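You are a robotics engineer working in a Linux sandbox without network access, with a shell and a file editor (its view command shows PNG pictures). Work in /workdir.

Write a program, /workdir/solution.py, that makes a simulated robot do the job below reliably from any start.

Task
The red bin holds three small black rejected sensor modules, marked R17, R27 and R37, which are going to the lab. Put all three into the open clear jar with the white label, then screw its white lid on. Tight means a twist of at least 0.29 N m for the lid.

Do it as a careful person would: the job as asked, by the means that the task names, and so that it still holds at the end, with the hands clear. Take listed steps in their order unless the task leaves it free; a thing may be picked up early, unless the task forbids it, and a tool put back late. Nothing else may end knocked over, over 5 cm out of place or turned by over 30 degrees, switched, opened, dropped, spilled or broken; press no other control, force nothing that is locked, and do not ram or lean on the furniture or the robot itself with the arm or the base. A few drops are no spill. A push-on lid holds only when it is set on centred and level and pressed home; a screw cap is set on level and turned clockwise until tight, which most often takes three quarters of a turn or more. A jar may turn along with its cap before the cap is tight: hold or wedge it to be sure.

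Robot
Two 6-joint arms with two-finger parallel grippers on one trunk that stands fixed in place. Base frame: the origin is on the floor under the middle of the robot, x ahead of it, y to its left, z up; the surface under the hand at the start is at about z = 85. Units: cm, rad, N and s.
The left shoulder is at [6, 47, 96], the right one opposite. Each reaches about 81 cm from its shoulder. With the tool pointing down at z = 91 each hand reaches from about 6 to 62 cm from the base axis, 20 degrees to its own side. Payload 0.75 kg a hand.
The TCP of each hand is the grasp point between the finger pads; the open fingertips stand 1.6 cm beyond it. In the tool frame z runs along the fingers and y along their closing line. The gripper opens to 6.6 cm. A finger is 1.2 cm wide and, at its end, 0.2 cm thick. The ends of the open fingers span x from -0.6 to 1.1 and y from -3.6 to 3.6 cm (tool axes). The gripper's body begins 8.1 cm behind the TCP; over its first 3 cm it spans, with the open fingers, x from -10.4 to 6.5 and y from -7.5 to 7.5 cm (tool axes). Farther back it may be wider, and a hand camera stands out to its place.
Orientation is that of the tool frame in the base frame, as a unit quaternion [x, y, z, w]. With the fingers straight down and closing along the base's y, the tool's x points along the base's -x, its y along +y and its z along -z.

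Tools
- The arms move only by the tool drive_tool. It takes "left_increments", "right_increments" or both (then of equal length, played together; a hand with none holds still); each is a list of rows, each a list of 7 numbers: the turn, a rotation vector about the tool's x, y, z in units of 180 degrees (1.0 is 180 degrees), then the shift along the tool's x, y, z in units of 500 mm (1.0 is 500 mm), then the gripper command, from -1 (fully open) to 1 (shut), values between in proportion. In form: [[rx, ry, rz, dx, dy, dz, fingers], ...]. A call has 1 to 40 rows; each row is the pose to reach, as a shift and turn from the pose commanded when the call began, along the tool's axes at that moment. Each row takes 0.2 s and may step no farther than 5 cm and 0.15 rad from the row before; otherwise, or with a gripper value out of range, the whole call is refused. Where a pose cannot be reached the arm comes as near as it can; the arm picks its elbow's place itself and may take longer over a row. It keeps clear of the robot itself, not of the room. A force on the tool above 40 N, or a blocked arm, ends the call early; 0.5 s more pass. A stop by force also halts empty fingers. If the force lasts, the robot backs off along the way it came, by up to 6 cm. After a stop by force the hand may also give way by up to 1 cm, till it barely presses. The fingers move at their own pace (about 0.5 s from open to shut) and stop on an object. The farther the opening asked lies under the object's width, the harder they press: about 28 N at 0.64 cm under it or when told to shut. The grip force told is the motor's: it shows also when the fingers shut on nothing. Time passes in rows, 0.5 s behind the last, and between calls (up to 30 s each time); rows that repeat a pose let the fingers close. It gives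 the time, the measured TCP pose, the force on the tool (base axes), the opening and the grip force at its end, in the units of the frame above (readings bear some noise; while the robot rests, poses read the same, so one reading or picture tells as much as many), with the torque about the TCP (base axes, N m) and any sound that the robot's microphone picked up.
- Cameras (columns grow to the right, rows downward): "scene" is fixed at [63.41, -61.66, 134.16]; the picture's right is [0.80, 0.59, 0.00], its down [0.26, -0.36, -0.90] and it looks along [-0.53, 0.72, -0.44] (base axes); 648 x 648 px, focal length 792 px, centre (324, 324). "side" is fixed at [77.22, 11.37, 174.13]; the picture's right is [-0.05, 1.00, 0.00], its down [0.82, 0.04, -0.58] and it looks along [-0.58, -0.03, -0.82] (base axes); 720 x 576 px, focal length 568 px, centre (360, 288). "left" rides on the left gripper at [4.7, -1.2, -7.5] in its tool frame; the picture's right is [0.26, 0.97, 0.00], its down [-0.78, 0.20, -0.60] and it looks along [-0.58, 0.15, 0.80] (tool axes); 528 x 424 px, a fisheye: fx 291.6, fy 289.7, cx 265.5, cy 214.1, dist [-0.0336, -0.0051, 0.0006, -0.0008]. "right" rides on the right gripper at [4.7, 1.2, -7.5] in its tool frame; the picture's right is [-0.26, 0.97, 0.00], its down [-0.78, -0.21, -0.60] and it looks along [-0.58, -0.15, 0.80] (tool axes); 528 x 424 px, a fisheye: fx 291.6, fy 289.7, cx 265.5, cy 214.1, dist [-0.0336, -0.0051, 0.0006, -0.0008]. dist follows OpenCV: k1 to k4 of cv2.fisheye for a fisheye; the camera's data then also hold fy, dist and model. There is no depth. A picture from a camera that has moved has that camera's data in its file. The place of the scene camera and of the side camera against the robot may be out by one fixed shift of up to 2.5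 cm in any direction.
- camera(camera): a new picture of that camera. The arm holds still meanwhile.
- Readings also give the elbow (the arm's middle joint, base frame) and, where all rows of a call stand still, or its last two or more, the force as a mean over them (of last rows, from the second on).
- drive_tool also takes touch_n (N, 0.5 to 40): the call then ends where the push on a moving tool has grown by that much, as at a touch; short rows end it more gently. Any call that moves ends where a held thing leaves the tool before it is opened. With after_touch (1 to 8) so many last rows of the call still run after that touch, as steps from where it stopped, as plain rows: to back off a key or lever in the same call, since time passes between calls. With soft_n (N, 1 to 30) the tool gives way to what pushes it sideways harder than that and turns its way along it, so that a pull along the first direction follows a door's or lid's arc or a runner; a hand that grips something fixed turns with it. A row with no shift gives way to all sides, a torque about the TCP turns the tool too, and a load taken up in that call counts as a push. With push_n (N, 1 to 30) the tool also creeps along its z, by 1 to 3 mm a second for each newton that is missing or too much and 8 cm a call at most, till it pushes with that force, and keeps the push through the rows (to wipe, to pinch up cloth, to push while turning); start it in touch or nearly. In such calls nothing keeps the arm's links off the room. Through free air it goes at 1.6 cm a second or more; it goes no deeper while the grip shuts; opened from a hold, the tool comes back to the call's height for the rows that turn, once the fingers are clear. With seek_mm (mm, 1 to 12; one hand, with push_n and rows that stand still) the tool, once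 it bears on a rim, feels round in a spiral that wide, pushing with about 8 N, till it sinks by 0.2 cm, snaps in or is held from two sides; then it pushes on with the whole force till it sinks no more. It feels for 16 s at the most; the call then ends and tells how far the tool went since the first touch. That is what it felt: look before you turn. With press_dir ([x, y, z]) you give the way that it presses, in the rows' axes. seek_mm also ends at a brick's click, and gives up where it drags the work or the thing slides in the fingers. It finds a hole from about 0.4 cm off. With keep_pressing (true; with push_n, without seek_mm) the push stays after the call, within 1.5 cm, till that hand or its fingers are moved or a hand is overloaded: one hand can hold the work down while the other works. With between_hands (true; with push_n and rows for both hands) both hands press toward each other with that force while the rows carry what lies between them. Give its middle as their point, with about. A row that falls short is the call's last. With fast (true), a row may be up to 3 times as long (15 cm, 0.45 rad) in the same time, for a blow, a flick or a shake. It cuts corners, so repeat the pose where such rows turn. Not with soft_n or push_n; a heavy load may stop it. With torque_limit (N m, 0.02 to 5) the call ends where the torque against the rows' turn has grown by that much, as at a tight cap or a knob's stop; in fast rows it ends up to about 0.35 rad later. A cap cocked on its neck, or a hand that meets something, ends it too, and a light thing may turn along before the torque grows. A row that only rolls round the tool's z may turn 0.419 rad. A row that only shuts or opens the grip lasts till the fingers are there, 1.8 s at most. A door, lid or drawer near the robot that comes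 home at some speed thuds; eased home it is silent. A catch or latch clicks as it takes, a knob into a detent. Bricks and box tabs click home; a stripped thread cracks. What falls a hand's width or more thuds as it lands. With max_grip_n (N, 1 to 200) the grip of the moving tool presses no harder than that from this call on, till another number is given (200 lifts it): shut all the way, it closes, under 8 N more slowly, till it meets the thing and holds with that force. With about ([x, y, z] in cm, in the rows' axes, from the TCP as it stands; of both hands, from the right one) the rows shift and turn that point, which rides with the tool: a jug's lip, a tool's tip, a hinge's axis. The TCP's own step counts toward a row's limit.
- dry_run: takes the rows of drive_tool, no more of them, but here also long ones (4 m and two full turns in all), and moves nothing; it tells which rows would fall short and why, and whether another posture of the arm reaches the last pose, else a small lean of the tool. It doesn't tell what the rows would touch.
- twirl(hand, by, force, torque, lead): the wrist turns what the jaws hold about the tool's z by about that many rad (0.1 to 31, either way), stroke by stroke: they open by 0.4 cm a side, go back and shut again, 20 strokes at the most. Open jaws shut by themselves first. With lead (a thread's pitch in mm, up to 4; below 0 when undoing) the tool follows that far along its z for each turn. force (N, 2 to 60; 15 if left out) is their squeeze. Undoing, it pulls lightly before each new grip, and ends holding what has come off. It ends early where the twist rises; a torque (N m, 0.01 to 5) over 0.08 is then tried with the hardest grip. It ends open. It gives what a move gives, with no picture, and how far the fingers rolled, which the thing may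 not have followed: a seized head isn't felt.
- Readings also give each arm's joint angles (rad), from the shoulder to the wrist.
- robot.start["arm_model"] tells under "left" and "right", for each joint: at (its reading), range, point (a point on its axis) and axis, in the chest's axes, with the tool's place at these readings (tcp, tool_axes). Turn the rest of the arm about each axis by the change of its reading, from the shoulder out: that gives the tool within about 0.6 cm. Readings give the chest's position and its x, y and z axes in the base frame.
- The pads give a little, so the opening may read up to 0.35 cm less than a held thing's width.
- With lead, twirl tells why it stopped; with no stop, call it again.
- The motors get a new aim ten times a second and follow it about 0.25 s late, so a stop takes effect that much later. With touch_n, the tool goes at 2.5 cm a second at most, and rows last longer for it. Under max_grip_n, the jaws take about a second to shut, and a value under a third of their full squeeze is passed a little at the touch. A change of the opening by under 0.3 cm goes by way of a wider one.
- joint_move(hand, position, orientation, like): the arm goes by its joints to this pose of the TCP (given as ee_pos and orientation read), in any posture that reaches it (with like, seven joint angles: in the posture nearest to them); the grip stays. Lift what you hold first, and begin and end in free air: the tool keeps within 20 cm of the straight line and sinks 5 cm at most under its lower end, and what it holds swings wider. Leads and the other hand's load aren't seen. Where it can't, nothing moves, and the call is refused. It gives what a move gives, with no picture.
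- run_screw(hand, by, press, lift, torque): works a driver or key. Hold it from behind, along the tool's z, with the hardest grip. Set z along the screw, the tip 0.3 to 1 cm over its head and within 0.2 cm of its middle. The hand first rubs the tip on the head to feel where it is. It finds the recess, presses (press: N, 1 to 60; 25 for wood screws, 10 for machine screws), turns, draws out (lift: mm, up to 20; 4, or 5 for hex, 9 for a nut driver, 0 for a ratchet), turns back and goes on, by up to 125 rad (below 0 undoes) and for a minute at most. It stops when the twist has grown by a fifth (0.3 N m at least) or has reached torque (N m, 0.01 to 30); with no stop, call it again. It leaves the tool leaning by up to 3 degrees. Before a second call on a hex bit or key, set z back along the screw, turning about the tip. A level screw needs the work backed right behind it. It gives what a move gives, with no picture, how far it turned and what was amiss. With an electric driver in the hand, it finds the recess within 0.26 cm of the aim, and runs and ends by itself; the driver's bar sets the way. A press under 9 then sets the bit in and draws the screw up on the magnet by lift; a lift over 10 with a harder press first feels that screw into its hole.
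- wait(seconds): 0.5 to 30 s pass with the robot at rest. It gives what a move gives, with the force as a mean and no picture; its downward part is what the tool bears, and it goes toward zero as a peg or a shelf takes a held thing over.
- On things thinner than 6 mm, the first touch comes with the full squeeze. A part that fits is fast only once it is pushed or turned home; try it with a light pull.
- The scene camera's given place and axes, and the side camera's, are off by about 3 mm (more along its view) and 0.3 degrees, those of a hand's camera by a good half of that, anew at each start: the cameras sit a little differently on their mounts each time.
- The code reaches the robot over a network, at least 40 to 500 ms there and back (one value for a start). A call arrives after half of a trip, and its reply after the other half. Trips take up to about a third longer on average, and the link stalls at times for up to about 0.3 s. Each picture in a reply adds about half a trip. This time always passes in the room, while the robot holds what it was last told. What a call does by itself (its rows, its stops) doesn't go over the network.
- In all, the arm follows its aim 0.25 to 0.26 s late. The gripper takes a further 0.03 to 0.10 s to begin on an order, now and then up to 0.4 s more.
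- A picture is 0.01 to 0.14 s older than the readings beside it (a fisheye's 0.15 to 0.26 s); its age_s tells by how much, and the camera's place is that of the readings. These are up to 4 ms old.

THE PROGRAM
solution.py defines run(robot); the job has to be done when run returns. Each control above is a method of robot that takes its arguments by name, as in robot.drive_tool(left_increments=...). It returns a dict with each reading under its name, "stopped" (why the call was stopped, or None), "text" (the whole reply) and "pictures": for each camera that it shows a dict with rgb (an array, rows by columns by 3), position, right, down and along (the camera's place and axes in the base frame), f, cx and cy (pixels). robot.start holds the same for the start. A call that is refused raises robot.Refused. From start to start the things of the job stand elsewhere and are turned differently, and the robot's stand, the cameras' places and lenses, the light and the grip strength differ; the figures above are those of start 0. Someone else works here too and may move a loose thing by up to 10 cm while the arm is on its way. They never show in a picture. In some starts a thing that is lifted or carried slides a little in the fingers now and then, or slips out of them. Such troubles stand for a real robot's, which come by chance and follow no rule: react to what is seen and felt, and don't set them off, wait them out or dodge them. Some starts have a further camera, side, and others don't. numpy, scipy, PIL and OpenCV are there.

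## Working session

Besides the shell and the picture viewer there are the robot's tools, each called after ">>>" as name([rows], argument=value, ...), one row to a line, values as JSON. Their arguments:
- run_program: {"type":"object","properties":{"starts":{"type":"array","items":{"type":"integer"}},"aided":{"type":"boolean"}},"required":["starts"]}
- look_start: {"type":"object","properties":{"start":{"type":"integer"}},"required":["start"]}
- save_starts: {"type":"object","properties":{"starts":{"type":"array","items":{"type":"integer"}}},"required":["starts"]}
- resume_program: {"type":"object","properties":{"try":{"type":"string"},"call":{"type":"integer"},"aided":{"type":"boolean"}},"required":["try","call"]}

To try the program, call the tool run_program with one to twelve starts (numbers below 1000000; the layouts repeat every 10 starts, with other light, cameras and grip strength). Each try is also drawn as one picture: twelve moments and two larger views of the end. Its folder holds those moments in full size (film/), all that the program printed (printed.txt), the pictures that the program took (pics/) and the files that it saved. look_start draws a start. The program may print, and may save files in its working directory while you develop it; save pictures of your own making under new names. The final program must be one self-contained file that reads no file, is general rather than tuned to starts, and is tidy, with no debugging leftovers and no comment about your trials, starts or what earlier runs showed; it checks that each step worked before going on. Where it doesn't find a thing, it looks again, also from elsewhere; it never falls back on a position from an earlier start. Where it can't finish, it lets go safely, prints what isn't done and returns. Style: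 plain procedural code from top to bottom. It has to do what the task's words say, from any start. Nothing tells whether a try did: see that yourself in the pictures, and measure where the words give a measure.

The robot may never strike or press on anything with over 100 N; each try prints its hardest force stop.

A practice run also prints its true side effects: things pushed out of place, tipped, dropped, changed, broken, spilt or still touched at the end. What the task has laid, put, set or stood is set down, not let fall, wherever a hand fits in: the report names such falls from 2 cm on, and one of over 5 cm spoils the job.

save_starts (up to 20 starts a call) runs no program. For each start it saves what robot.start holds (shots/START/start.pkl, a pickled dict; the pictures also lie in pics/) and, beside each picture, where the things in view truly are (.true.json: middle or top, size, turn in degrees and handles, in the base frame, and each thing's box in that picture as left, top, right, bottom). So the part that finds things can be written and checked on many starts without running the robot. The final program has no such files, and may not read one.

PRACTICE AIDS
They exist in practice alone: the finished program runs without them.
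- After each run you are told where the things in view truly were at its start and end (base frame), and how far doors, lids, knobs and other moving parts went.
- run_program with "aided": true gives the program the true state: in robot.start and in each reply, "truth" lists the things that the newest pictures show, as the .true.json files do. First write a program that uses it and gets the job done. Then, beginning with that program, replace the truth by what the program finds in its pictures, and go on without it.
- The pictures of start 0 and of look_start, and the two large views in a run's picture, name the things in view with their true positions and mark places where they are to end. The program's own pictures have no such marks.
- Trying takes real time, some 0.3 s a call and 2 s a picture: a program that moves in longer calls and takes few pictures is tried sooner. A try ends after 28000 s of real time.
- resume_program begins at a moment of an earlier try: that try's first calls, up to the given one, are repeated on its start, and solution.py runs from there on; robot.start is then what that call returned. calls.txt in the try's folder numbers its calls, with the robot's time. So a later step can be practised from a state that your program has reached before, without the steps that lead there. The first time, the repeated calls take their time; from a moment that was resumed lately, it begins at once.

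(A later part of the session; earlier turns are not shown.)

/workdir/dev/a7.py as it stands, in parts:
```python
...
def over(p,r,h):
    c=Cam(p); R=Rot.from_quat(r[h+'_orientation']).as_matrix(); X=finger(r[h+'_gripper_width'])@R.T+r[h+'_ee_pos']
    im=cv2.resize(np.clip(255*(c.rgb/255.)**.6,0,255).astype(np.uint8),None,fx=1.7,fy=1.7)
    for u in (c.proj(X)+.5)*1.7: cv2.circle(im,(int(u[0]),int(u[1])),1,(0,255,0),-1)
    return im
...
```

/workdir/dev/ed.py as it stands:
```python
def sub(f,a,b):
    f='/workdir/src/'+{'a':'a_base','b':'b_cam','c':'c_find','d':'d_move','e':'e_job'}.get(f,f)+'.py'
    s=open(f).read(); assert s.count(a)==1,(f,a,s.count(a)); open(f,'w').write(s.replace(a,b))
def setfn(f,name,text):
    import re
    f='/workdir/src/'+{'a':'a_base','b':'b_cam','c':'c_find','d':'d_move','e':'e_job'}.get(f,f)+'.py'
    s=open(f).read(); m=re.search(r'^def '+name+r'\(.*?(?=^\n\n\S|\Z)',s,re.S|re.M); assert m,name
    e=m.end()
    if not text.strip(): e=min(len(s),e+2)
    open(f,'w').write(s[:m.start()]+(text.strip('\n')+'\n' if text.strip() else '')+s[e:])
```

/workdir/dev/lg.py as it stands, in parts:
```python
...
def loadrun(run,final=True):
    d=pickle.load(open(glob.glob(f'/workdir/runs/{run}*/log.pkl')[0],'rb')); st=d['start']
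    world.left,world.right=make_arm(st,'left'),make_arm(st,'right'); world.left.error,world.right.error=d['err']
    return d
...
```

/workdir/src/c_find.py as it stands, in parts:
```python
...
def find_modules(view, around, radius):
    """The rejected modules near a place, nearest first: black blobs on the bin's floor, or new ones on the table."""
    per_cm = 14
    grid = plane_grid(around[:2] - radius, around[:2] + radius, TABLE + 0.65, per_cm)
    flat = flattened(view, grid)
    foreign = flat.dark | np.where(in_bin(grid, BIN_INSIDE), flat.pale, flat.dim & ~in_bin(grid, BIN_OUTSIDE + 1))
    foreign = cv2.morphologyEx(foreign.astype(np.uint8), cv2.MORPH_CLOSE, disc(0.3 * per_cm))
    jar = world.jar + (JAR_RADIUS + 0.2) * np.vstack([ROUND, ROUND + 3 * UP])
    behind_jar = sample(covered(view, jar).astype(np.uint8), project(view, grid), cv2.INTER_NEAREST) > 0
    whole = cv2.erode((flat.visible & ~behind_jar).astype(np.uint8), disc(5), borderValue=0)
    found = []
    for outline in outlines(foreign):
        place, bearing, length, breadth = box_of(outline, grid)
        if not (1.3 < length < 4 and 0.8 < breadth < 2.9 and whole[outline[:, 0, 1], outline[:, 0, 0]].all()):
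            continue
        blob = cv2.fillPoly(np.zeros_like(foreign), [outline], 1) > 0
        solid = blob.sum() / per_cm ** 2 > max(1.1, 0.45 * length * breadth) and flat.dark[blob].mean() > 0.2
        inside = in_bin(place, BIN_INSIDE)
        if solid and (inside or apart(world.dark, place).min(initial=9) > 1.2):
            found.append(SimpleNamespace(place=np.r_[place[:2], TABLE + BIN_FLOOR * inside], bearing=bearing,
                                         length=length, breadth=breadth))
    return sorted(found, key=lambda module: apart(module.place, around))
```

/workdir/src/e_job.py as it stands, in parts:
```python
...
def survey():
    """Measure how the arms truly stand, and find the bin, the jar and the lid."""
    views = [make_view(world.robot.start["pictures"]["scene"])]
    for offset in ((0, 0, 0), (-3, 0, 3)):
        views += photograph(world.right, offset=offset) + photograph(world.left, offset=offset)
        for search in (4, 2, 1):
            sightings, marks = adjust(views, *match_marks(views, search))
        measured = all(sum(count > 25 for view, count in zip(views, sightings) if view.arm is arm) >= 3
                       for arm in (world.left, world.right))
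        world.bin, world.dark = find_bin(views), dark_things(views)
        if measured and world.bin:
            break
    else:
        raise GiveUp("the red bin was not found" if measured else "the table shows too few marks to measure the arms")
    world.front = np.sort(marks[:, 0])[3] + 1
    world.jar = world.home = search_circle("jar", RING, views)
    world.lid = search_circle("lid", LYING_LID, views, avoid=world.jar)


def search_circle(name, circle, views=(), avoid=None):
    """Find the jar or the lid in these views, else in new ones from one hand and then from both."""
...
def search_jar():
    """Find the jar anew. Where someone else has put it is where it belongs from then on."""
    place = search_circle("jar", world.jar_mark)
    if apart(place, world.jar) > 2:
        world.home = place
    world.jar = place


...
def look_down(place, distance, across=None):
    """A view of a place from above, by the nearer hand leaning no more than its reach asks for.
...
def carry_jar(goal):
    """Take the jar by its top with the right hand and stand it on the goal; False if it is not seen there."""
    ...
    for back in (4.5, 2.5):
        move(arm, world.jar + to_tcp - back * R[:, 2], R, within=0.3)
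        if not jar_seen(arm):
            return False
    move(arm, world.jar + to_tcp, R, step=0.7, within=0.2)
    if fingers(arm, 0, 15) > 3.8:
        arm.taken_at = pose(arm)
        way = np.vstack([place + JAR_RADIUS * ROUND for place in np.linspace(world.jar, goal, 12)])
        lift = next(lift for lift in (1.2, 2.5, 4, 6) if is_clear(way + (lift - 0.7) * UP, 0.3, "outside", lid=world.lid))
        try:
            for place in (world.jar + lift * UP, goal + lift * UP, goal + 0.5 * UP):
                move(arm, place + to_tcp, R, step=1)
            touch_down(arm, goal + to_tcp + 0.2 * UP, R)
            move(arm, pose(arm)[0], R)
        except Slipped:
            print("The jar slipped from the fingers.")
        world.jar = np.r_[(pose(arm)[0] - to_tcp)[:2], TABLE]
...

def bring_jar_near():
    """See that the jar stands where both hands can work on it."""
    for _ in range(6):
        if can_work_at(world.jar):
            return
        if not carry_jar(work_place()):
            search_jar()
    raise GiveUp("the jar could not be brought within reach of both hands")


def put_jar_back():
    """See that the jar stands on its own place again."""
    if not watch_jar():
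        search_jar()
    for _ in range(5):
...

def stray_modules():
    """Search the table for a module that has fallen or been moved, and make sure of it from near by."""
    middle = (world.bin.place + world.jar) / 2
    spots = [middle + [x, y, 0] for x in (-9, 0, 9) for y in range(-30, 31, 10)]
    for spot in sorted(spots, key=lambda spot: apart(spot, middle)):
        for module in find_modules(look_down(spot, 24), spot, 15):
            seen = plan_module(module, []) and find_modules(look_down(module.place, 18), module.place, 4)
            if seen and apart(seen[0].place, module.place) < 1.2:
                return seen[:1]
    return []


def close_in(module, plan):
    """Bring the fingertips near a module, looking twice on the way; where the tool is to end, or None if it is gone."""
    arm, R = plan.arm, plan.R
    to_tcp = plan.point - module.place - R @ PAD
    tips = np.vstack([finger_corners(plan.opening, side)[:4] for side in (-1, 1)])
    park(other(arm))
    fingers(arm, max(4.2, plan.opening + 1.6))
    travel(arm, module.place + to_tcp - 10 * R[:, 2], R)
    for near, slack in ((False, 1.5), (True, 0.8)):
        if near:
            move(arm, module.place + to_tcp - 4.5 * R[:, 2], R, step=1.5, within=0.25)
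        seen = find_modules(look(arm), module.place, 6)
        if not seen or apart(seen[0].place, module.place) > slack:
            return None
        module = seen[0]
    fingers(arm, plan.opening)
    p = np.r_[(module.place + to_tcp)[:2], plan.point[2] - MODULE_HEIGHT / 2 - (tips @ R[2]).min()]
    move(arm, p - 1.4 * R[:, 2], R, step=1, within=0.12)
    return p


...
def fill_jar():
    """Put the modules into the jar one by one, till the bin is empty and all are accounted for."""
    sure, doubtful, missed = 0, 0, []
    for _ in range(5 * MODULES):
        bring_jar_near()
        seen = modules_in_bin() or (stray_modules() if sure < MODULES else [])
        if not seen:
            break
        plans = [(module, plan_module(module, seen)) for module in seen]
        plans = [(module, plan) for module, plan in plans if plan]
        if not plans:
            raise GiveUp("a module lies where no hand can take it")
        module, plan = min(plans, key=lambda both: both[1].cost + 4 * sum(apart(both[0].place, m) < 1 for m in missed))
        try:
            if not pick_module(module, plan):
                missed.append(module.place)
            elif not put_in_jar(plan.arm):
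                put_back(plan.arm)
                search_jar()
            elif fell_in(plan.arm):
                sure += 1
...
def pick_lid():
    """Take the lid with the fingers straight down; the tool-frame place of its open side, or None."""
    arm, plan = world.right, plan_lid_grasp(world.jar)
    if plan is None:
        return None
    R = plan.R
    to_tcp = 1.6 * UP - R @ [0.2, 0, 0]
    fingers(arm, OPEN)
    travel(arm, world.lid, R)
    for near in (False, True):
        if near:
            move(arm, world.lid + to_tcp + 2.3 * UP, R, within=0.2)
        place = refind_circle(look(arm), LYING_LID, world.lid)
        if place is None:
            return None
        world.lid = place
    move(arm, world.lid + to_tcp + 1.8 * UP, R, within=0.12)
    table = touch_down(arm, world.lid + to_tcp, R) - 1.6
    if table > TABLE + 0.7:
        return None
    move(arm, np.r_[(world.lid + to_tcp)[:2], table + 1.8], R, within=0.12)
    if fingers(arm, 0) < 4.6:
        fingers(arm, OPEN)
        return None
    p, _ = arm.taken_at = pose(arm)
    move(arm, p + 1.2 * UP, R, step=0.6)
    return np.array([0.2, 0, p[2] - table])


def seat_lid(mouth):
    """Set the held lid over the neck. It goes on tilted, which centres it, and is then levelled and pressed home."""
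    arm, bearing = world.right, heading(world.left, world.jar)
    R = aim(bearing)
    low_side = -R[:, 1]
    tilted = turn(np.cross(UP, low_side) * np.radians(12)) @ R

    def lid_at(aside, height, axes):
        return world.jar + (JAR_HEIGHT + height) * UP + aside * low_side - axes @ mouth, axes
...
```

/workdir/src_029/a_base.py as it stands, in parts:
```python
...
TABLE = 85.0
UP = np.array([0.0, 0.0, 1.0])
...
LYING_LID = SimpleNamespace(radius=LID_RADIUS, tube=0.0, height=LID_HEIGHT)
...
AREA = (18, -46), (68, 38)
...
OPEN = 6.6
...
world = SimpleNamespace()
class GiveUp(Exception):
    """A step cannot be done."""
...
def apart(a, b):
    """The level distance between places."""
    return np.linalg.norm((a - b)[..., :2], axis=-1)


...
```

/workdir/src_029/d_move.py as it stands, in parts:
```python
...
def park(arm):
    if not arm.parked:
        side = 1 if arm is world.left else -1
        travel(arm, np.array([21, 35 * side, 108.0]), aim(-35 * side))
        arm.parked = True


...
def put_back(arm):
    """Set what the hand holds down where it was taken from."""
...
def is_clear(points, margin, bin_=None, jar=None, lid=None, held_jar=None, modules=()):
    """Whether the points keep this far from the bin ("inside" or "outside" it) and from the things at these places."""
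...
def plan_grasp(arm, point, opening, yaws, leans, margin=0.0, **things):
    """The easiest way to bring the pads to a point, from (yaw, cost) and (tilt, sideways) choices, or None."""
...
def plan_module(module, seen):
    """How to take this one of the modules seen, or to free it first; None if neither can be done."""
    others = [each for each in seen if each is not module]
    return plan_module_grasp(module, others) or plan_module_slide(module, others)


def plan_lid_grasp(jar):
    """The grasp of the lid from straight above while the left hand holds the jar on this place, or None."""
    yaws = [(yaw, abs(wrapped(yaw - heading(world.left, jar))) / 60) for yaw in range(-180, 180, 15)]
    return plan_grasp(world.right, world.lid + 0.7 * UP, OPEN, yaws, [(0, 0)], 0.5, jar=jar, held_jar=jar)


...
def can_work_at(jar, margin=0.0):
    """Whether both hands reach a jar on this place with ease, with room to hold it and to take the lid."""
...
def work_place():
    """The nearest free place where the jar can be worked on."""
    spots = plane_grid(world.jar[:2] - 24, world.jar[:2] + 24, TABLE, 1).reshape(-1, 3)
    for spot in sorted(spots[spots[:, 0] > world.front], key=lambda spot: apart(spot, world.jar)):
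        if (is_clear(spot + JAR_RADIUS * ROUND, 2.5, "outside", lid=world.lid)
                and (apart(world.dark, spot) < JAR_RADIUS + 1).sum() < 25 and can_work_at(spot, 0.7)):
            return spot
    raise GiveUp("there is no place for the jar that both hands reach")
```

```bash
cd /workdir && grep -n -B14 -A6 '\*\*' runs/031_start37/trace.txt | cut -c1-260 | tail -50; grep -E "look_down" runs/031_start37/trace.txt | grep -v "=" | cut -c1-80
```

```text
181- 476.1   travel left [ 48.42  32.88 101.5 ] R(-18,0,0) = None -> [-0.03 -0.01 -0.16]
182- 477.1   view 31 left
183- 477.1  look_down = <>
184- 477.1  find_modules <> [46.69 33.46 85.  ] 15 = [<[58.69 35.6  85.  ] 109.65> <[52.55 45.14 85.  ] 178.49> <[42.66 20.85 85.3 ] 0.00>] 
185- 477.1  plan_module <[58.69 35.6  85.  ] 109.65> = <left [58.69 35.6  85.45] R(-70,0,0) o2.2 c0.6 None> 
186- 477.1  look_down [58.69 35.6  85.  ] 18
187- 478.6   fingers left 6.60 = 6.58 
188- 484.0   travel left [60.27 35.26 95.68] R(-12,5,0) = None -> [0.07 0.03 2.28]
189- 485.0   view 32 left
190- 485.0  look_down = <>
191- 485.0  find_modules <> [58.69 35.6  85.  ] 4 = [] 
192- 485.0  plan_module <[52.55 45.14 85.  ] 178.49> = <left [52.55 45.14 85.45] R(-2,0,0) o3.6 c0.0 None> 
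193- 485.0  look_down [52.55 45.14 85.  ] 18
194- 486.5   fingers left 6.60 = 6.58 
195: 490.5   **  ['stops so far: 1, the hardest at 40 N', 'stopped in row 18 (left hand): the force on the tool passed its limit at 40 N (the readings are from after the stop); the commanded pose is now the measured one']
196- 490.5   ! travel GiveUp the left arm was stopped on its way
197- 490.5   ! look_down GiveUp the left arm was stopped on its way
198- 490.5  let_go
199: 496.9  **  ['stops so far: 1, the hardest at 40 N']
200: 503.3  **  ['stops so far: 1, the hardest at 40 N']
201- 503.3  travel left [ 21.  35. 108.] R(-35,0,0) = None -> [-0.1   0.15  0.35]
 110.0  look_down [37.69  3.46 85.  ] 24
 144.3  look_down [28.69  3.46 85.  ] 24
 150.2  look_down [37.7   8.33 85.  ] 18
 157.0  look_down [46.69  3.46 85.  ] 24
 161.6  look_down [37.69 -6.54 85.  ] 24
 188.8  look_down [37.69 13.46 85.  ] 24
 213.5  look_down [28.69 -6.54 85.  ] 24
 238.1  look_down [28.69 13.46 85.  ] 24
 260.3  look_down [46.69 -6.54 85.  ] 24
 282.8  look_down [46.69 13.46 85.  ] 24
 308.2  look_down [ 37.69 -16.54  85.  ] 24
 330.2  look_down [37.69 23.46 85.  ] 24
 348.2  look_down [ 28.69 -16.54  85.  ] 24
 365.2  look_down [28.69 23.46 85.  ] 24
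 381.0  look_down [ 46.69 -16.54  85.  ] 24
 400.1  look_down [46.69 23.46 85.  ] 24
 424.9  look_down [37.69 33.46 85.  ] 24
 433.5  look_down [ 37.69 -26.54  85.  ] 24
 449.2  look_down [28.69 33.46 85.  ] 24
 462.7  look_down [37.13 26.25 85.  ] 18
 470.2  look_down [46.69 33.46 85.  ] 24
 477.1  look_down [58.69 35.6  85.  ] 18
 485.0  look_down [52.55 45.14 85.  ] 18
 490.5   ! look_down GiveUp the left arm was stopped on its way
```

View /workdir/runs/031_start37/film.png

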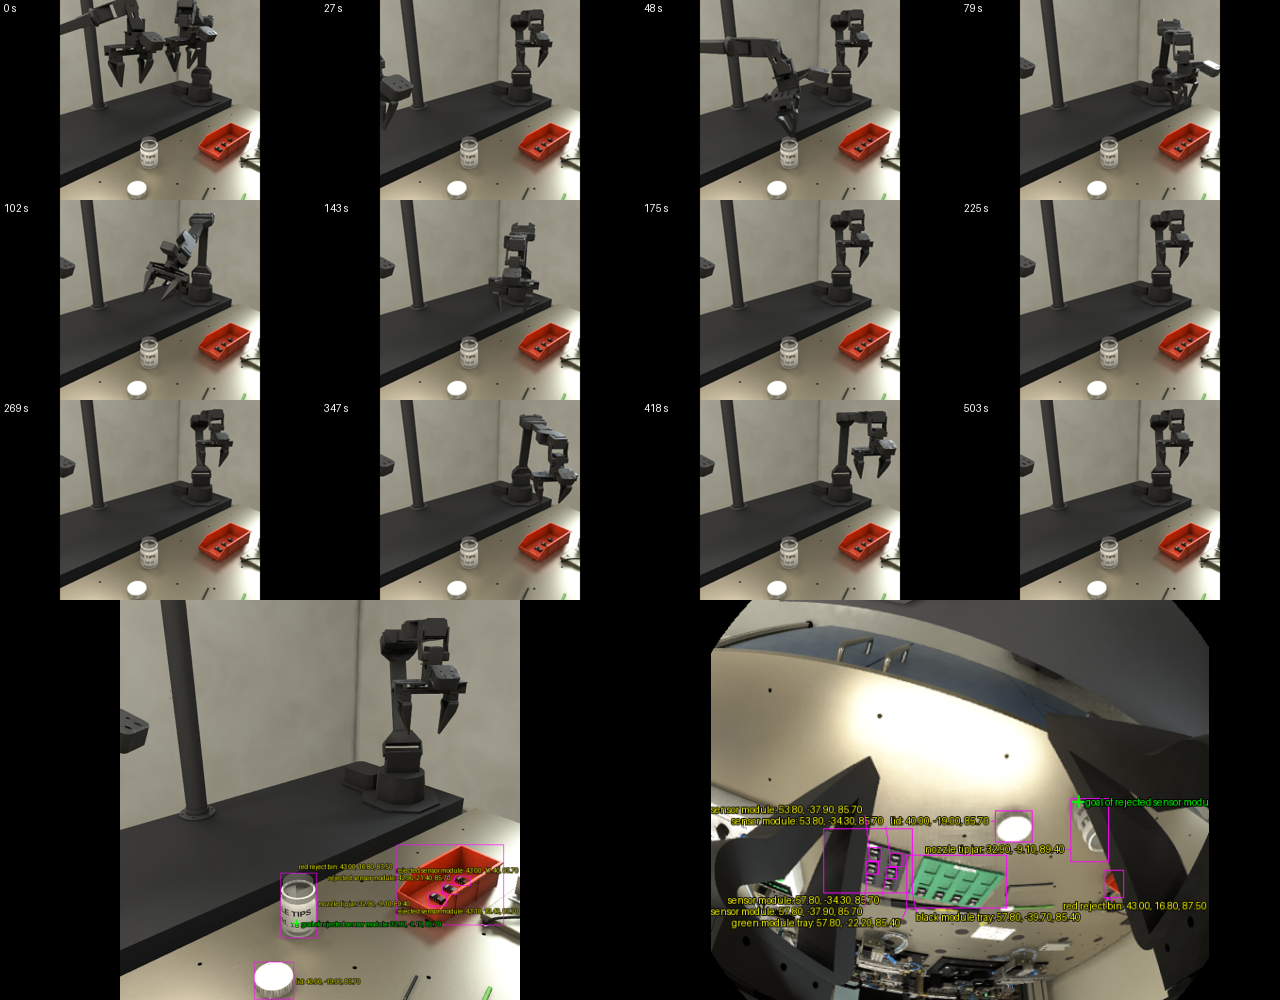

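```bash
cd /workdir/dev && cat > e1.py <<'E'
from ed import *
setfn('e','stray_modules','''def stray_modules(missed):
    """Search round the bin and the jar for a module that has fallen or been moved, and check it from near by.

    Places where the fingers have missed twice are passed over.
    """
    middle = (world.bin.place + world.jar) / 2
    spots = [middle + [x, y, 0] for x in (-9, 0, 9) for y in range(-20, 21, 10)]
    for spot in sorted(spots, key=lambda spot: apart(spot, middle)):
        for module in find_modules(look_down(spot, 24), spot, 15):
            if apart(module.place, middle) < 26 and times_at(missed, module.place) < 2 and plan_module(module, []):
                seen = find_modules(look_down(module.place, 18), module.place, 4)
                if seen and apart(seen[0].place, module.place) < 1.2:
                    return seen[:1]
    return []
''')
sub('e','''def stray_modules(missed):''','''def times_at(places, place):
    return sum(apart(each, place) < 1 for each in places)


def stray_modules(missed):''')
sub('e','stray_modules() if','stray_modules(missed) if')
sub('e','4 * sum(apart(both[0].place, m) < 1 for m in missed))','4 * times_at(missed, both[0].place))')
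sub('c','''        if solid and (inside or apart(world.dark, place).min(initial=9) > 1.2):''','''        mapped = (np.clip(place[:2], np.add(AREA[0], 2), np.subtract(AREA[1], 2)) == place[:2]).all()
        if solid and (inside or mapped and apart(world.dark, place).min(initial=9) > 1.2):''')
sub('e','''        lift = next(lift for lift in (1.2, 2.5, 4, 6) if is_clear(way + (lift - 0.7) * UP, 0.3, "outside", lid=world.lid))''','''        lift = next(z for z in (1.2, 2.5, 4, 6) if is_clear(way + (z - 0.7) * UP, 0.3, "outside", lid=world.lid))''')
sub('e','''"""Bring the fingertips near a module, looking twice on the way; where the tool is to end, or None if it is gone."""''','''"""Bring the fingertips near a module, looking twice; where the tool is to end, or None if the module is gone."""''')
sub('e','''grep -v''','') if False else None
E
python e1.py; cd ..; sed -i 's/-e plan_module_grasp/-e plan_module_grasp -e times_at/' dev/mk; awk 'length>120{print FILENAME": "FNR}' src/*.py; dev/mk x3
```

```text
(no output)
```

>>> run_program(starts=[30,33,36,29,37], aided=true)

```text
start 30: the program ran to its end; ended at 786 s after 268 calls; force stops 0; side effects: none; picture: runs/032_start30/film.png
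truly, at the start (base frame, cm): rejected sensor module middle [41.1, 7.6, 85.7], turned -90.0 degrees; nozzle tip jar middle [43.5, -12.0, 89.4], turned -2.0 degrees; rejected sensor module middle [41.2, 3.6, 85.7], turned -90.0 degrees; rejected sensor module middle [41.3, -0.4, 85.7], turned -90.0 degrees; red reject bin middle [41.2, 3.0, 87.5], turned -90.0 degrees; lid middle [35.0, -29.0, 85.7], turned -90.0 degrees; hex key middle [53.2, -21.0, 85.2], turned -70.0 degrees; foam swab middle [59.5, -17.3, 85.4], turned -75.0 degrees; green module tray middle [56.0, -36.0, 85.4], turned -90.0 degrees; sensor module middle [60.0, -30.6, 85.7], turned -90.0 degrees; sensor module middle [60.0, -34.2, 85.7], turned -90.0 degrees; top drawer middle [39.4, 9.6, 70.6], slid to 0.0 (shut 0.0, open 38.0); sensor module middle [60.0, -37.8, 85.7], turned -90.0 degrees
truly, at the end (base frame, cm): rejected sensor module middle [47.1, -36.1, 85.4], turned -157.0 degrees; nozzle tip jar middle [32.5, -16.2, 89.4], turned -1.0 degrees; rejected sensor module middle [33.8, -15.3, 86.1], turned -37.0 degrees; rejected sensor module middle [31.7, -16.5, 86.7], turned -116.0 degrees; lid middle [35.0, -29.0, 85.7], turned -90.0 degrees; hex key middle [53.2, -21.0, 85.2], turned -70.0 degrees; green module tray middle [56.0, -36.0, 85.4], turned -90.0 degrees; red reject bin middle [41.2, 3.0, 87.5], turned -90.0 degrees; sensor module middle [56.0, -48.1, 85.7], turned -90.0 degrees
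truly, parts that move: top drawer slides from 0 (shut) to 380 (open) mm: 0 at the start, 0 to 0 on the way, 0 at the end; red main switch turns from 0 (shut) to 90 (open) degrees: 90 at the start, 90 to 90 on the way, 90 at the end; left station flow knob turns from 0 (shut) to 270 (open) degrees: 0 at the start, 0 to 0 on the way, 0 at the end
A module slipped from the fingers.
Not done: putting the modules into the jar and screwing its lid on (only 2 of the 3 modules went in).

start 33: the program ran to its end; ended at 999 s after 420 calls; force stops 0; side effects: none; picture: runs/032_start33/film.png
truly, at the start (base frame, cm): rejected sensor module middle [47.9, 15.3, 85.7], turned -90.0 degrees; nozzle tip jar middle [40.2, -7.2, 89.4], turned 39.0 degrees; rejected sensor module middle [48.0, 11.3, 85.7], turned -90.0 degrees; rejected sensor module middle [48.1, 7.3, 85.7], turned -90.0 degrees; red reject bin middle [48.0, 10.7, 87.5], turned -90.0 degrees; lid middle [45.0, -24.0, 85.7], turned -90.0 degrees; hex key middle [60.0, -13.3, 85.2], turned -70.0 degrees
truly, at the end (base frame, cm): rejected sensor module middle [37.5, -8.2, 86.1], turned 59.0 degrees; nozzle tip jar middle [39.0, -7.7, 89.4], turned 43.0 degrees; rejected sensor module middle [40.3, -7.4, 86.1], turned 59.0 degrees; rejected sensor module middle [39.0, -8.5, 85.8], turned 21.0 degrees; lid middle [39.0, -7.7, 93.4], turned 8.0 degrees; red reject bin middle [48.3, 10.5, 87.5], turned -90.0 degrees
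truly, parts that move: top drawer slides from 0 (shut) to 380 (open) mm: 0 at the start, 0 to 0 on the way, 0 at the end; middle drawer slides from 0 (shut) to 380 (open) mm: 0 at the start, 0 to 0 on the way, 0 at the end
A module slipped from the fingers.
Done: the 3 modules are in the jar, and its lid was tightened to 0.51 N m.

start 36: the program ran to its end; ended at 963 s after 418 calls; force stops 0; side effects: none; picture: runs/032_start36/film.png
truly, at the start (base frame, cm): rejected sensor module middle [42.9, 22.3, 85.7], turned -90.0 degrees; nozzle tip jar middle [34.6, -5.5, 89.4], turned 17.0 degrees; rejected sensor module middle [43.0, 18.3, 85.7], turned -90.0 degrees; rejected sensor module middle [43.1, 14.3, 85.7], turned -90.0 degrees; red reject bin middle [43.0, 17.7, 87.5], turned -90.0 degrees; lid middle [40.0, -19.0, 85.7], turned -90.0 degrees; hex key middle [55.0, -6.3, 85.2], turned -70.0 degrees; green module tray middle [57.8, -21.3, 85.4], turned -90.0 degrees; top drawer middle [44.4, 19.6, 70.6], slid to 0.0 (shut 0.0, open 38.0)
truly, at the end (base frame, cm): rejected sensor module middle [34.3, -7.1, 87.0], turned -87.0 degrees; nozzle tip jar middle [34.3, -5.7, 89.4], turned 16.0 degrees; rejected sensor module middle [35.2, -5.1, 85.8], turned -151.0 degrees; rejected sensor module middle [33.9, -5.9, 85.8], turned 27.0 degrees; red reject bin middle [43.1, 17.7, 87.5], turned -90.0 degrees; lid middle [34.3, -5.7, 93.4], turned 5.0 degrees; sensor module middle [53.8, -37.0, 85.7], turned -90.0 degrees; sensor module middle [53.8, -33.4, 85.7], turned -90.0 degrees; sensor module middle [57.8, -37.0, 85.7], turned -90.0 degrees; sensor module middle [57.8, -33.4, 85.7], turned -90.0 degrees; black module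 tray middle [57.8, -38.8, 85.4], turned -90.0 degrees
truly, parts that move: top drawer slides from 0 (shut) to 380 (open) mm: 0 at the start, 0 to 0 on the way, 0 at the end; red main switch turns from 0 (shut) to 90 (open) degrees: 90 at the start, 90 to 90 on the way, 90 at the end
A module slipped from the fingers.
The lid slipped from the fingers.
Done: the 3 modules are in the jar, and its lid was tightened to 0.48 N m.

start 29: the program ran to its end; ended at 937 s after 372 calls; force stops 0; side effects: none; picture: runs/032_start29/film.png
truly, at the start (base frame, cm): rejected sensor module middle [45.5, 17.6, 85.7], turned -90.0 degrees; nozzle tip jar middle [34.4, -3.6, 89.4], turned -59.0 degrees; rejected sensor module middle [45.6, 13.6, 85.7], turned -90.0 degrees; rejected sensor module middle [45.7, 9.6, 85.7], turned -90.0 degrees; lid middle [40.0, -19.0, 85.7], turned -90.0 degrees; red reject bin middle [45.6, 13.0, 87.5], turned -90.0 degrees; hex key middle [57.6, -11.0, 85.2], turned -70.0 degrees
truly, at the end (base frame, cm): rejected sensor module middle [33.6, -5.7, 85.8], turned -151.0 degrees; nozzle tip jar middle [33.7, -4.8, 89.4], turned -59.0 degrees; rejected sensor module middle [33.1, -3.3, 86.7], turned -154.0 degrees; rejected sensor module middle [34.1, -5.5, 86.7], turned -151.0 degrees; lid middle [36.5, -10.0, 85.7], turned -92.0 degrees; red reject bin middle [45.6, 12.9, 87.5], turned -90.0 degrees; sensor module middle [56.4, -38.1, 85.7], turned -90.0 degrees
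truly, parts that move: left test button slides from 0 (shut) to 4 (open) mm: -0 at the start, -0 to -0 on the way, -0 at the end; top drawer slides from 0 (shut) to 380 (open) mm: 0 at the start, 0 to 0 on the way, 0 at the end; red main switch turns from 0 (shut) to 90 (open) degrees: 90 at the start, 90 to 90 on the way, 90 at the end; middle drawer slides from 0 (shut) to 380 (open) mm: 0 at the start, 0 to 0 on the way, 0 at the end; left station flow knob turns from 0 (shut) to 270 (open) degrees: 0 at the start, 0 to 0 on the way, 0 at the end
A module slipped from the fingers.
The lid slipped from the fingers.
Not done: screwing the lid on (there is no place for the jar that both hands reach).

start 37: the program ran to its end; ended at 843 s after 394 calls; force stops 0; side effects: none; picture: runs/032_start37/film.png
truly, at the start (base frame, cm): rejected sensor module middle [42.9, 21.4, 85.7], turned -90.0 degrees; nozzle tip jar middle [32.9, -9.1, 89.4], turned 1.0 degrees; rejected sensor module middle [43.0, 17.4, 85.7], turned -90.0 degrees; rejected sensor module middle [43.1, 13.4, 85.7], turned -90.0 degrees; lid middle [40.0, -19.0, 85.7], turned -90.0 degrees; red reject bin middle [43.0, 16.8, 87.5], turned -90.0 degrees; hex key middle [55.0, -7.2, 85.2], turned -70.0 degrees; green module tray middle [57.8, -22.2, 85.4], turned -90.0 degrees; sensor module middle [61.8, -16.8, 85.7], turned -90.0 degrees; foam swab middle [61.3, -3.5, 85.4], turned -75.0 degrees; sensor module middle [53.8, -34.3, 85.7], turned -90.0 degrees; sensor module middle [61.8, -20.4, 85.7], turned -90.0 degrees
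truly, at the end (base frame, cm): rejected sensor module middle [33.0, -10.1, 85.8], turned -150.0 degrees; nozzle tip jar middle [33.0, -9.1, 89.4], turned 0.0 degrees; rejected sensor module middle [34.2, -9.0, 86.4], turned 179.0 degrees; rejected sensor module middle [31.9, -8.5, 86.4], turned 157.0 degrees; lid middle [33.0, -9.1, 93.4], turned 1.0 degrees; red reject bin middle [43.2, 16.7, 87.5], turned -90.0 degrees; sensor module middle [53.8, -34.3, 85.7], turned -90.0 degrees; sensor module middle [53.8, -37.9, 85.7], turned -90.0 degrees; sensor module middle [53.8, -41.5, 85.7], turned -90.0 degrees; sensor module middle [53.8, -45.1, 85.7], turned -90.0 degrees; sensor module middle [57.8, -34.3, 85.7], turned -90.0 degrees; sensor module middle [57.8, -37.9, 85.7], turned -90.0 degrees; black module tray middle [57.8, -39.7, 85.4], turned -90.0 degrees; sensor module middle [57.8, -41.5, 85.7], turned -90.0 degrees; sensor module middle [57.8, -45.1, 85.7], turned -90.0 degrees; green module tray middle [57.8, -22.2, 85.4], turned -90.0 degrees
truly, parts that move: red main switch turns from 0 (shut) to 90 (open) degrees: 90 at the start, 90 to 90 on the way, 90 at the end; top drawer slides from 0 (shut) to 380 (open) mm: 0 at the start, 0 to 0 on the way, 0 at the end
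A module slipped from the fingers.
The lid slipped from the fingers.
Done: the 3 modules are in the jar, and its lid was tightened to 0.50 N m.
```

```bash
cd /workdir && grep -nE "INJECT|TRUTH (mod|jar)|stray|carry_jar|work_place|find_modules|plan_module" runs/032_start30/trace.txt | cut -c1-200 | head -90; echo; sed -n '/close_jar/,$p' runs/032_start29/trace.txt | grep -vE "fingers|move |view" | cut -c1-170 | head -60
```

```text
7:  31.5    TRUTH mod [41.1, 7.6, 85.7] -90.0 0
8:  31.5    TRUTH jar [43.5, -12.0, 89.4] -2.0 0
9:  31.5    TRUTH mod [41.2, 3.6, 85.7] -90.0 0
10:  31.5    TRUTH mod [41.3, -0.4, 85.7] -90.0 0
49: 119.9  !INJECT layout 0
52: 119.9    work_place = [ 32.66 -15.97  85.  ] 
53: 119.9    carry_jar [ 32.66 -15.97  85.  ]
75: 195.0     TRUTH jar [32.5, -16.0, 89.4] -2.0 0
79: 195.0    carry_jar = True
88: 219.4    find_modules <> [41.47  3.14 85.  ] 12 = [<[41.44  3.64 85.3 ] 180.00> <[41.51 -0.32 85.3 ] 0.00> <[41.37  7.71 85.3 ] 0.00>] 
90: 219.4   plan_module <[41.44  3.64 85.3 ] 180.00> = <left [41.44  3.64 85.75] R(-0,4,0) o2.6 c0.8 None> 
91: 219.4   plan_module <[41.51 -0.32 85.3 ] 0.00> = <right [41.51 -0.32 85.75] R(-0,16,0) o2.7 c1.5 None> 
92: 219.4   plan_module <[41.37  7.71 85.3 ] 0.00> = <left [41.37  7.71 85.75] R(-0,0,0) o2.6 c0.5 None> 
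98: 225.3     find_modules <> [41.37  7.71 85.3 ] 6 = [<[41.33  7.71 85.3 ] 0.00> <[41.4   3.64 85.3 ] 180.00>] 
101: 229.7     find_modules <> [41.33  7.71 85.3 ] 6 = [<[41.37  7.71 85.3 ] 0.00>] 
113: 260.7   !INJECT drop mid [ 37.08 -10.9   98.02]
123: 277.5     TRUTH mod [47.1, -36.1, 85.4] -157.0 180
127: 277.5    find_modules <> [41.58  3.26 85.  ] 12 = [<[41.44  3.69 85.3 ] 0.00> <[41.47 -0.35 85.3 ] 180.00>] 
129: 277.5   plan_module <[41.44  3.69 85.3 ] 0.00> = <left [41.44  3.69 85.75] R(-0,4,0) o2.6 c0.8 None> 
130: 277.5   plan_module <[41.47 -0.35 85.3 ] 180.00> = <right [41.47 -0.35 85.75] R(-0,12,0) o2.7 c1.5 None> 
136: 284.9     find_modules <> [41.44  3.69 85.3 ] 6 = [<[41.47  3.69 85.3 ] 0.00> <[41.47 -0.35 85.3 ] 0.00>] 
139: 289.5     find_modules <> [41.47  3.69 85.3 ] 6 = [<[41.51  3.69 85.3 ] 0.00>] 
152: 316.3    TRUTH mod [32.5, -15.9, 97.0] -158.0 46
157: 325.1    TRUTH mod [32.4, -16.2, 95.9] -158.0 46
162: 329.3    TRUTH mod [32.6, -16.2, 94.3] -157.0 46
171: 337.6    TRUTH mod [32.9, -15.8, 86.1] -173.0 90
173: 337.6    find_modules <> [ 32.79 -16.15  85.  ] 9 = [] 
185: 348.2    find_modules <> [41.54  3.2  85.  ] 12 = [<[41.57 -0.37 85.3 ] 0.00>] 
187: 348.2   plan_module <[41.57 -0.37 85.3 ] 0.00> = <right [41.57 -0.37 85.75] R(-0,16,0) o2.6 c1.5 None> 
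194: 381.8     find_modules <> [41.57 -0.37 85.3 ] 6 = [<[41.46 -0.26 85.3 ] 0.00>] 
197: 386.2     find_modules <> [41.46 -0.26 85.3 ] 6 = [<[41.46 -0.26 85.3 ] 180.00>] 
210: 415.8    TRUTH mod [32.6, -16.4, 97.2] -41.0 16
215: 424.6    TRUTH mod [32.6, -16.2, 95.3] -41.0 16
220: 428.9    TRUTH mod [32.6, -16.1, 93.6] -41.0 16
229: 437.7    TRUTH mod [33.8, -15.3, 86.1] -37.0 90
230: 437.7    TRUTH mod [31.7, -16.5, 86.7] -116.0 90
232: 437.7    find_modules <> [ 32.79 -16.08  85.  ] 9 = [] 
245: 462.4    find_modules <> [41.55  3.19 85.  ] 12 = [] 
247: 462.4   stray_modules []
254: 491.6    find_modules <> [37.17 -6.44 85.  ] 15 = [] 
260: 497.7    find_modules <> [28.17 -6.44 85.  ] 15 = [] 
266: 504.4    find_modules <> [46.17 -6.44 85.  ] 15 = [] 
272: 510.6    find_modules <> [ 37.17 -16.44  85.  ] 15 = [] 
279: 534.1    find_modules <> [37.17  3.56 85.  ] 15 = [] 
286: 556.8    find_modules <> [ 28.17 -16.44  85.  ] 15 = [] 
293: 580.7    find_modules <> [28.17  3.56 85.  ] 15 = [] 
300: 607.9    find_modules <> [ 46.17 -16.44  85.  ] 15 = [] 
307: 634.8    find_modules <> [46.17  3.56 85.  ] 15 = [] 
314: 657.3    find_modules <> [ 37.17 -26.44  85.  ] 15 = [<[ 47.25 -35.88  85.  ] 113.50>] 
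321: 678.4    find_modules <> [37.17 13.56 85.  ] 15 = [] 
328: 697.2    find_modules <> [ 28.17 -26.44  85.  ] 15 = [] 
335: 714.0    find_modules <> [28.17 13.56 85.  ] 15 = [<[35.76 11.66 85.  ] 54.78>] 
336: 714.0    plan_module <[35.76 11.66 85.  ] 54.78> = <left [35.76 11.66 85.45] R(-23,16,0) o3.2 c4.3 None> 
342: 722.5    find_modules <> [35.76 11.66 85.  ] 4 = [] 
349: 747.6    find_modules <> [ 46.17 -26.44  85.  ] 15 = [<[ 50.28 -28.93  85.  ] 48.01> <[ 47.31 -35.86  85.  ] 112.62>] 
356: 773.2    find_modules <> [46.17 13.56 85.  ] 15 = [] 
357: 773.2   stray_modules = []

 787.9  close_jar
 787.9   bring_jar_near
 787.9   hold_jar
 805.2    travel left [29.65  2.51 90.4 ] R(-62,76,0) = None -> [ 0.05 -0.19 10.88]
 805.2    watch_jar
 813.0     travel right [ 28.59 -12.27 102.  ] R(57,5,0) = None -> [-0.07  0.   -0.71]
 814.1     fit_circle [33.5  -4.73 92.25] <7.25> 1.30 = [[33.56 -4.31 91.73] 0.69] 
 814.1     refind_circle <> <7.25> [33.5  -4.73 85.  ] = [33.29 -4.67 85.  ] 
 814.1    watch_jar = True
 818.5    fit_circle [33.29 -4.67 92.25] <7.25> 1.30 = [[33.49 -4.37 91.84] 0.71] 
 818.5    refind_circle <> <7.25> [33.29 -4.67 85.  ] = [33.28 -4.66 85.  ] 
 823.4    fit_circle [33.28 -4.66 92.25] <7.25> 1.30 = [[33.66 -5.33 92.43] 0.37] 
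 823.4    refind_circle <> <7.25> [33.28 -4.66 85.  ] = [33.31 -4.79 85.  ] 
 830.0   hold_jar = True
 830.0   pick_lid
 837.6    travel right [ 39.64 -18.84  85.  ] R(-60,0,0) = None -> [ 0.08  0.01 12.98]
 838.6    fit_circle [ 39.64 -18.84  86.5 ] <1.50> 1.30 = [[ 39.63 -19.09  85.93] 0.55] 
 838.6    refind_circle <> <1.50> [ 39.64 -18.84  85.  ] = [ 39.6  -18.94  85.  ] 
 843.8    fit_circle [ 39.6  -18.94  86.5 ] <1.50> 1.30 = [[ 39.72 -19.03  86.35] 0.57] 
 843.8    refind_circle <> <1.50> [ 39.6  -18.94  85.  ] = [ 39.7  -18.96  85.  ] 
 849.9    touch_down right [ 39.8  -19.14  86.6 ] R(-60,0,0) = 86.65 -> [-0.17  0.15  0.05]
 854.9   pick_lid = [0.2  0.   1.82]
 861.3   travel right [ 36.2  -10.27  97.62] R(-62,0,0) = None -> [0.08 0.06 0.67]
 861.3   !INJECT drop lid near [ 36.28 -10.21  98.29]
 862.5   **  ['heard: thud']
 864.5   clear_neck [[ 39.75 -19.15  86.87] R(-60,0,0)]
 879.6   travel right [ 21. -35. 108.] R(35,0,0) = None -> [-0.19 -0.18  0.14]
 879.6   release_jar
 898.7    travel left [ 21.  35. 108.] R(-35,0,0) = None -> [-0.11 -0.08  0.22]
 898.7   search_circle lid <1.50>
 898.7    photograph right 4
 903.7     travel right [ 30 -34 106] R(20,0,0) = None -> [ 0.05  0.1  -0.07]
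 904.7     TRUTH lid [36.5, -10.0, 85.7] -92.0 0
 911.5     travel right [ 40 -25 104] R(75,0,0) = None -> [ 0.05  0.12 -0.15]
 919.3     travel right [ 30 -13 106] R(10,0,0) = None -> [ 0.06 -0.06 -0.17]
 925.2     travel right [ 40 -13 104] R(45,15,0) = None -> [-0.11 -0.08 -0.32]
 926.3    photograph = [<> <> <> <>]
 926.3    fit_circle [36.12 -9.75 86.5 ] <1.50> 0.30 = [[36.2  -9.65 86.23] 0.49] 
 926.3    find_circle <1.50> [33.31 -4.79 85.  ] = [36.2  -9.65 85.  ] 
 926.3   search_circle = [36.2  -9.65 85.  ]
 926.3   bring_jar_near
 926.3    ! work_place GiveUp there is no place for the jar that both hands reach
 926.3    ! bring_jar_near GiveUp there is no place for the jar that both hands reach
 926.3   ! close_jar GiveUp there is no place for the jar that both hands reach
 926.3  let_go
 936.8  travel right [ 21. -35. 108.] R(35,0,0) = None -> [-0.09 -0.08  0.14]
```

```bash
cd /workdir/dev && cat > e1.py <<'E'
from ed import *
sub('e','''            if apart(module.place, middle) < 26 and times_at(missed, module.place) < 2 and plan_module(module, []):
''','''            near = apart(module.place, world.jar) < 28 or apart(module.place, world.bin.place) < 18
            if near and times_at(missed, module.place) < 2 and plan_module(module, []):
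''')
E
python e1.py; cat > t10.py <<'E'
from lg import *
from multiprocessing import Pool
def one(r):
    d=loadrun(r); w=pickle.loads([c for c in d['ck'] if c[1]=='close_jar'][0][2]); vars(world).update(w)
    jar0,lid0=world.jar.copy(),world.lid.copy(); out=[f'{r} jar {jar0[:2]} lid {lid0[:2]} bin {world.bin.place[:2]} front {world.front:.1f} home {world.home[:2]}']
    for x in np.arange(30,52,2.5):
        s=''
        for y in np.arange(-32,1,2.5):
            world.lid=np.array([x,y,TABLE]); world.jar=jar0
            if apart(world.lid,jar0)<5.4: s+=' '; continue
            if can_work_at(jar0): s+='.'; continue
            try: work_place(); s+='o'
            except GiveUp: s+='X'
        out.append('%4.1f %s'%(x,s))
    return out
if __name__=='__main__':
    with Pool(5) as p: R=p.map(one,['029_start%d'%i for i in (40,41,32,33,34,35,36,37,38,39)])
    for r in R: print(r[0])
    for i in range(1,len(R[0])): print(' | '.join(r[i] for r in R))
E
nproc; time OMP_NUM_THREADS=1 timeout 550 python t10.py
```

```text
2
029_start40 jar [ 32.88 -16.34] lid [ 35.29 -28.81] bin [41.56  3.43] front 26.2 home [ 43.73 -11.82]
029_start41 jar [ 41.8  -11.66] lid [ 44.95 -29.29] bin [51.48  2.45] front 35.9 home [ 52.55 -18.9 ]
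029_start32 jar [ 36.16 -15.05] lid [ 39.89 -28.87] bin [43.25  9.63] front 31.0 home [ 36.75 -17.92]
029_start33 jar [38.29 -8.7 ] lid [ 44.73 -24.03] bin [48.5  10.53] front 35.7 home [40.04 -7.29]
029_start34 jar [ 42.19 -11.64] lid [ 44.22 -24.17] bin [47.82 12.01] front 35.2 home [ 46.8  -14.57]
029_start35 jar [ 36.16 -12.35] lid [ 40.28 -23.87] bin [43.41  6.56] front 31.2 home [38.85 -8.33]
029_start36 jar [34.07 -5.12] lid [ 39.35 -18.62] bin [42.65 18.25] front 30.3 home [33.95 -5.11]
029_start37 jar [32.49 -9.71] lid [ 39.55 -19.53] bin [43.02 16.48] front 30.5 home [32.49 -9.54]
029_start38 jar [ 37.57 -12.6 ] lid [ 44.68 -23.62] bin [47.57 13.97] front 35.3 home [ 37.26 -12.51]
029_start39 jar [33.63 -9.33] lid [ 39.55 -18.83] bin [45.59 13.15] front 30.5 home [33.53 -8.84]
30.0 ...oo    oXXXX | 30.0 .......XXXXXXX | 30.0 ....ooooXXXXXX | 30.0 .......XXXXXXX | 30.0 .......XXXXXXX | 30.0 .....oooXXXXXX | 30.0 .......oXX   X | 30.0 ......o    XXX | 30.0 ......oXXXXXXX | 30.0 ......oo   XXX
32.5 ...oo    oXXXX | 32.5 ......oXXXXXXX | 32.5 ....oo   XXXXX | 32.5 .......XXXXXXX | 32.5 .......XXXXXXX | 32.5 .....oo   XXXX | 32.5 ........o    X | 32.5 ......o     XX | 32.5 .....ooX XXXXX | 32.5 ......o     XX
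35.0 ....o    oXXXX | 35.0 ......XXXXXXXX | 35.0 ....o    XXXXX | 35.0 ......oX    XX | 35.0 ......oXXXXXXX | 35.0 .....o    XXXX | 35.0 ........o    X | 35.0 ......oo   XXX | 35.0 .....o    XXXX | 35.0 ......o     XX
37.5 ....oo  oooXXX | 37.5 .....oo   XXXX | 37.5 ....o    oXXXX | 37.5 ......oX    XX | 37.5 .....ooo  XXXX | 37.5 .....o    XXXX | 37.5 ........oo   X | 37.5 .......oo XXXX | 37.5 .....o    XXXX | 37.5 .......o   XXX
40.0 ....ooooooXXXX | 40.0 .....oo    XXX | 40.0 .....o   oXXXX | 40.0 .......o    XX | 40.0 .....oo    XXX | 40.0 ......o   XXXX | 40.0 .........oXXXX | 40.0 ........oooXXo | 40.0 .....o    XXXX | 40.0 .......ooooXXo
42.5 ......ooooXXXX | 42.5 .....o     XXX | 42.5 .....oooooooXX | 42.5 .......o   XXX | 42.5 .....o     XXX | 42.5 ......ooooXXXX | 42.5 ..........oooX | 42.5 ...........ooX | 42.5 ......o  XXXXX | 42.5 ........oooooX
45.0 .......ooooXXX | 45.0 ......o   XXXX | 45.0 ......ooooooXX | 45.0 ........oXXXXX | 45.0 ......o   XXXX | 45.0 .......ooooXXX | 45.0 ............XX | 45.0 ...........oXX | 45.0 ......oooXXXXX | 45.0 ...........oXX
47.5 ...........XXX | 47.5 ......oooXXXXX | 47.5 ........oooXXX | 47.5 .........ooXXX | 47.5 ......oo ooXXX | 47.5 .........ooXXX | 47.5 ...........XXX | 47.5 ...........XXX | 47.5 .........ooXXX | 47.5 ...........XXX
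50.0 ..........XXXX | 50.0 .......oooXXXX | 50.0 ..........XXXX | 50.0 ..........XXXX | 50.0 .......oooXXXX | 50.0 ..........XXXX | 50.0 ..........XXXX | 50.0 ..........XXXX | 50.0 ..........XXXX | 50.0 ..........XXXX
real	6m9.997s
user	11m50.925s
sys	0m2.362s
```

```bash
cd /workdir/dev && sed -i 's/world\.home/world.jar_home/g' ../src/*.py && cat > e1.py <<'E'
from ed import *
sub('d','''def plan_lid_grasp(jar):
    """The grasp of the lid from straight above while the left hand holds the jar on this place, or None."""''','''def plan_lid_grasp(jar, held=True):
    """The grasp of the lid from straight above with the jar on this place, held by the left hand or not; or None."""''')
sub('d','''    return plan_grasp(world.right, world.lid + 0.7 * UP, OPEN, yaws, [(0, 0)], 0.5, jar=jar, held_jar=jar)''',
'''    return plan_grasp(world.right, world.lid + 0.7 * UP, OPEN, yaws, [(0, 0)], 0.5,
                      jar=jar, held_jar=jar if held else None)''')
sub('d','"""The nearest free place where the jar can be worked on."""','"""The nearest free place where the jar can be worked on, or None."""')
sub('d','''    raise GiveUp("there is no place for the jar that both hands reach")''','''    return None''')
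setfn('e','bring_jar_near','''def bring_jar_near():
    """See that the jar stands where both hands can work on it."""
    for _ in range(7):
        if can_work_at(world.jar):
            return
        spot = work_place()
        if spot is None and apart(world.lid, world.lid_home) < 2:
            break
        if spot is None:
            put_lid_back()
        elif not carry_jar(spot):
            search_jar()
    raise GiveUp("the jar could not be brought within reach of both hands")
''')
sub('e','''    world.lid = search_circle("lid", LYING_LID, views, avoid=world.jar)''','''    world.lid = world.lid_home = search_circle("lid", LYING_LID, views, avoid=world.jar)''')
sub('e','plan_lid_grasp(world.jar)\n','plan_lid_grasp(world.jar, world.holding)\n')
sub('e','''def seat_lid(mouth):''','''def put_lid_back():
    """Carry a lid that has got in the hands' way back to its own place."""
    park(world.left)
    if pick_lid() is not None:
        p, R = world.right.taken_at
        world.right.taken_at = p + world.lid_home - world.lid, R
        put_back(world.right)
    world.lid = search_circle("lid", LYING_LID, avoid=world.jar)


def seat_lid(mouth):''')
E
python e1.py; cd ..; cat dev/x2.py; grep -nE " (926|925|92[0-9])\.[0-9]" runs/032_start29/calls.txt | head; head -5 runs/032_start29/calls.txt; grep -n " 462\.\| 46[0-9]\." runs/032_start30/calls.txt
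```

```text
def _run(robot):
    resume(robot,'022_start20',424.4)
    for i in range(4):
        seen=modules_in_bin()
        if not seen: break
        plan=plan_module(seen[0],seen)
        if pick_module(seen[0],plan): put_in_jar(plan.arm); fell_in(plan.arm); break
367:367 920.4 s wait
368:368 920.5 s camera
369:369 925.2 s drive_tool
370:370 926.3 s wait
371:371 926.4 s camera
1 6.4 s drive_tool
2 12.6 s drive_tool
3 13.4 s drive_tool
4 20.2 s drive_tool
5 27.0 s drive_tool
172:172 461.1 s drive_tool
173:173 462.4 s wait
174:174 462.6 s camera
```

```bash
cd /workdir && dev/mk x3; awk 'length>120{print FILENAME": "FNR}' src/*.py
```

```text
(no output)
```

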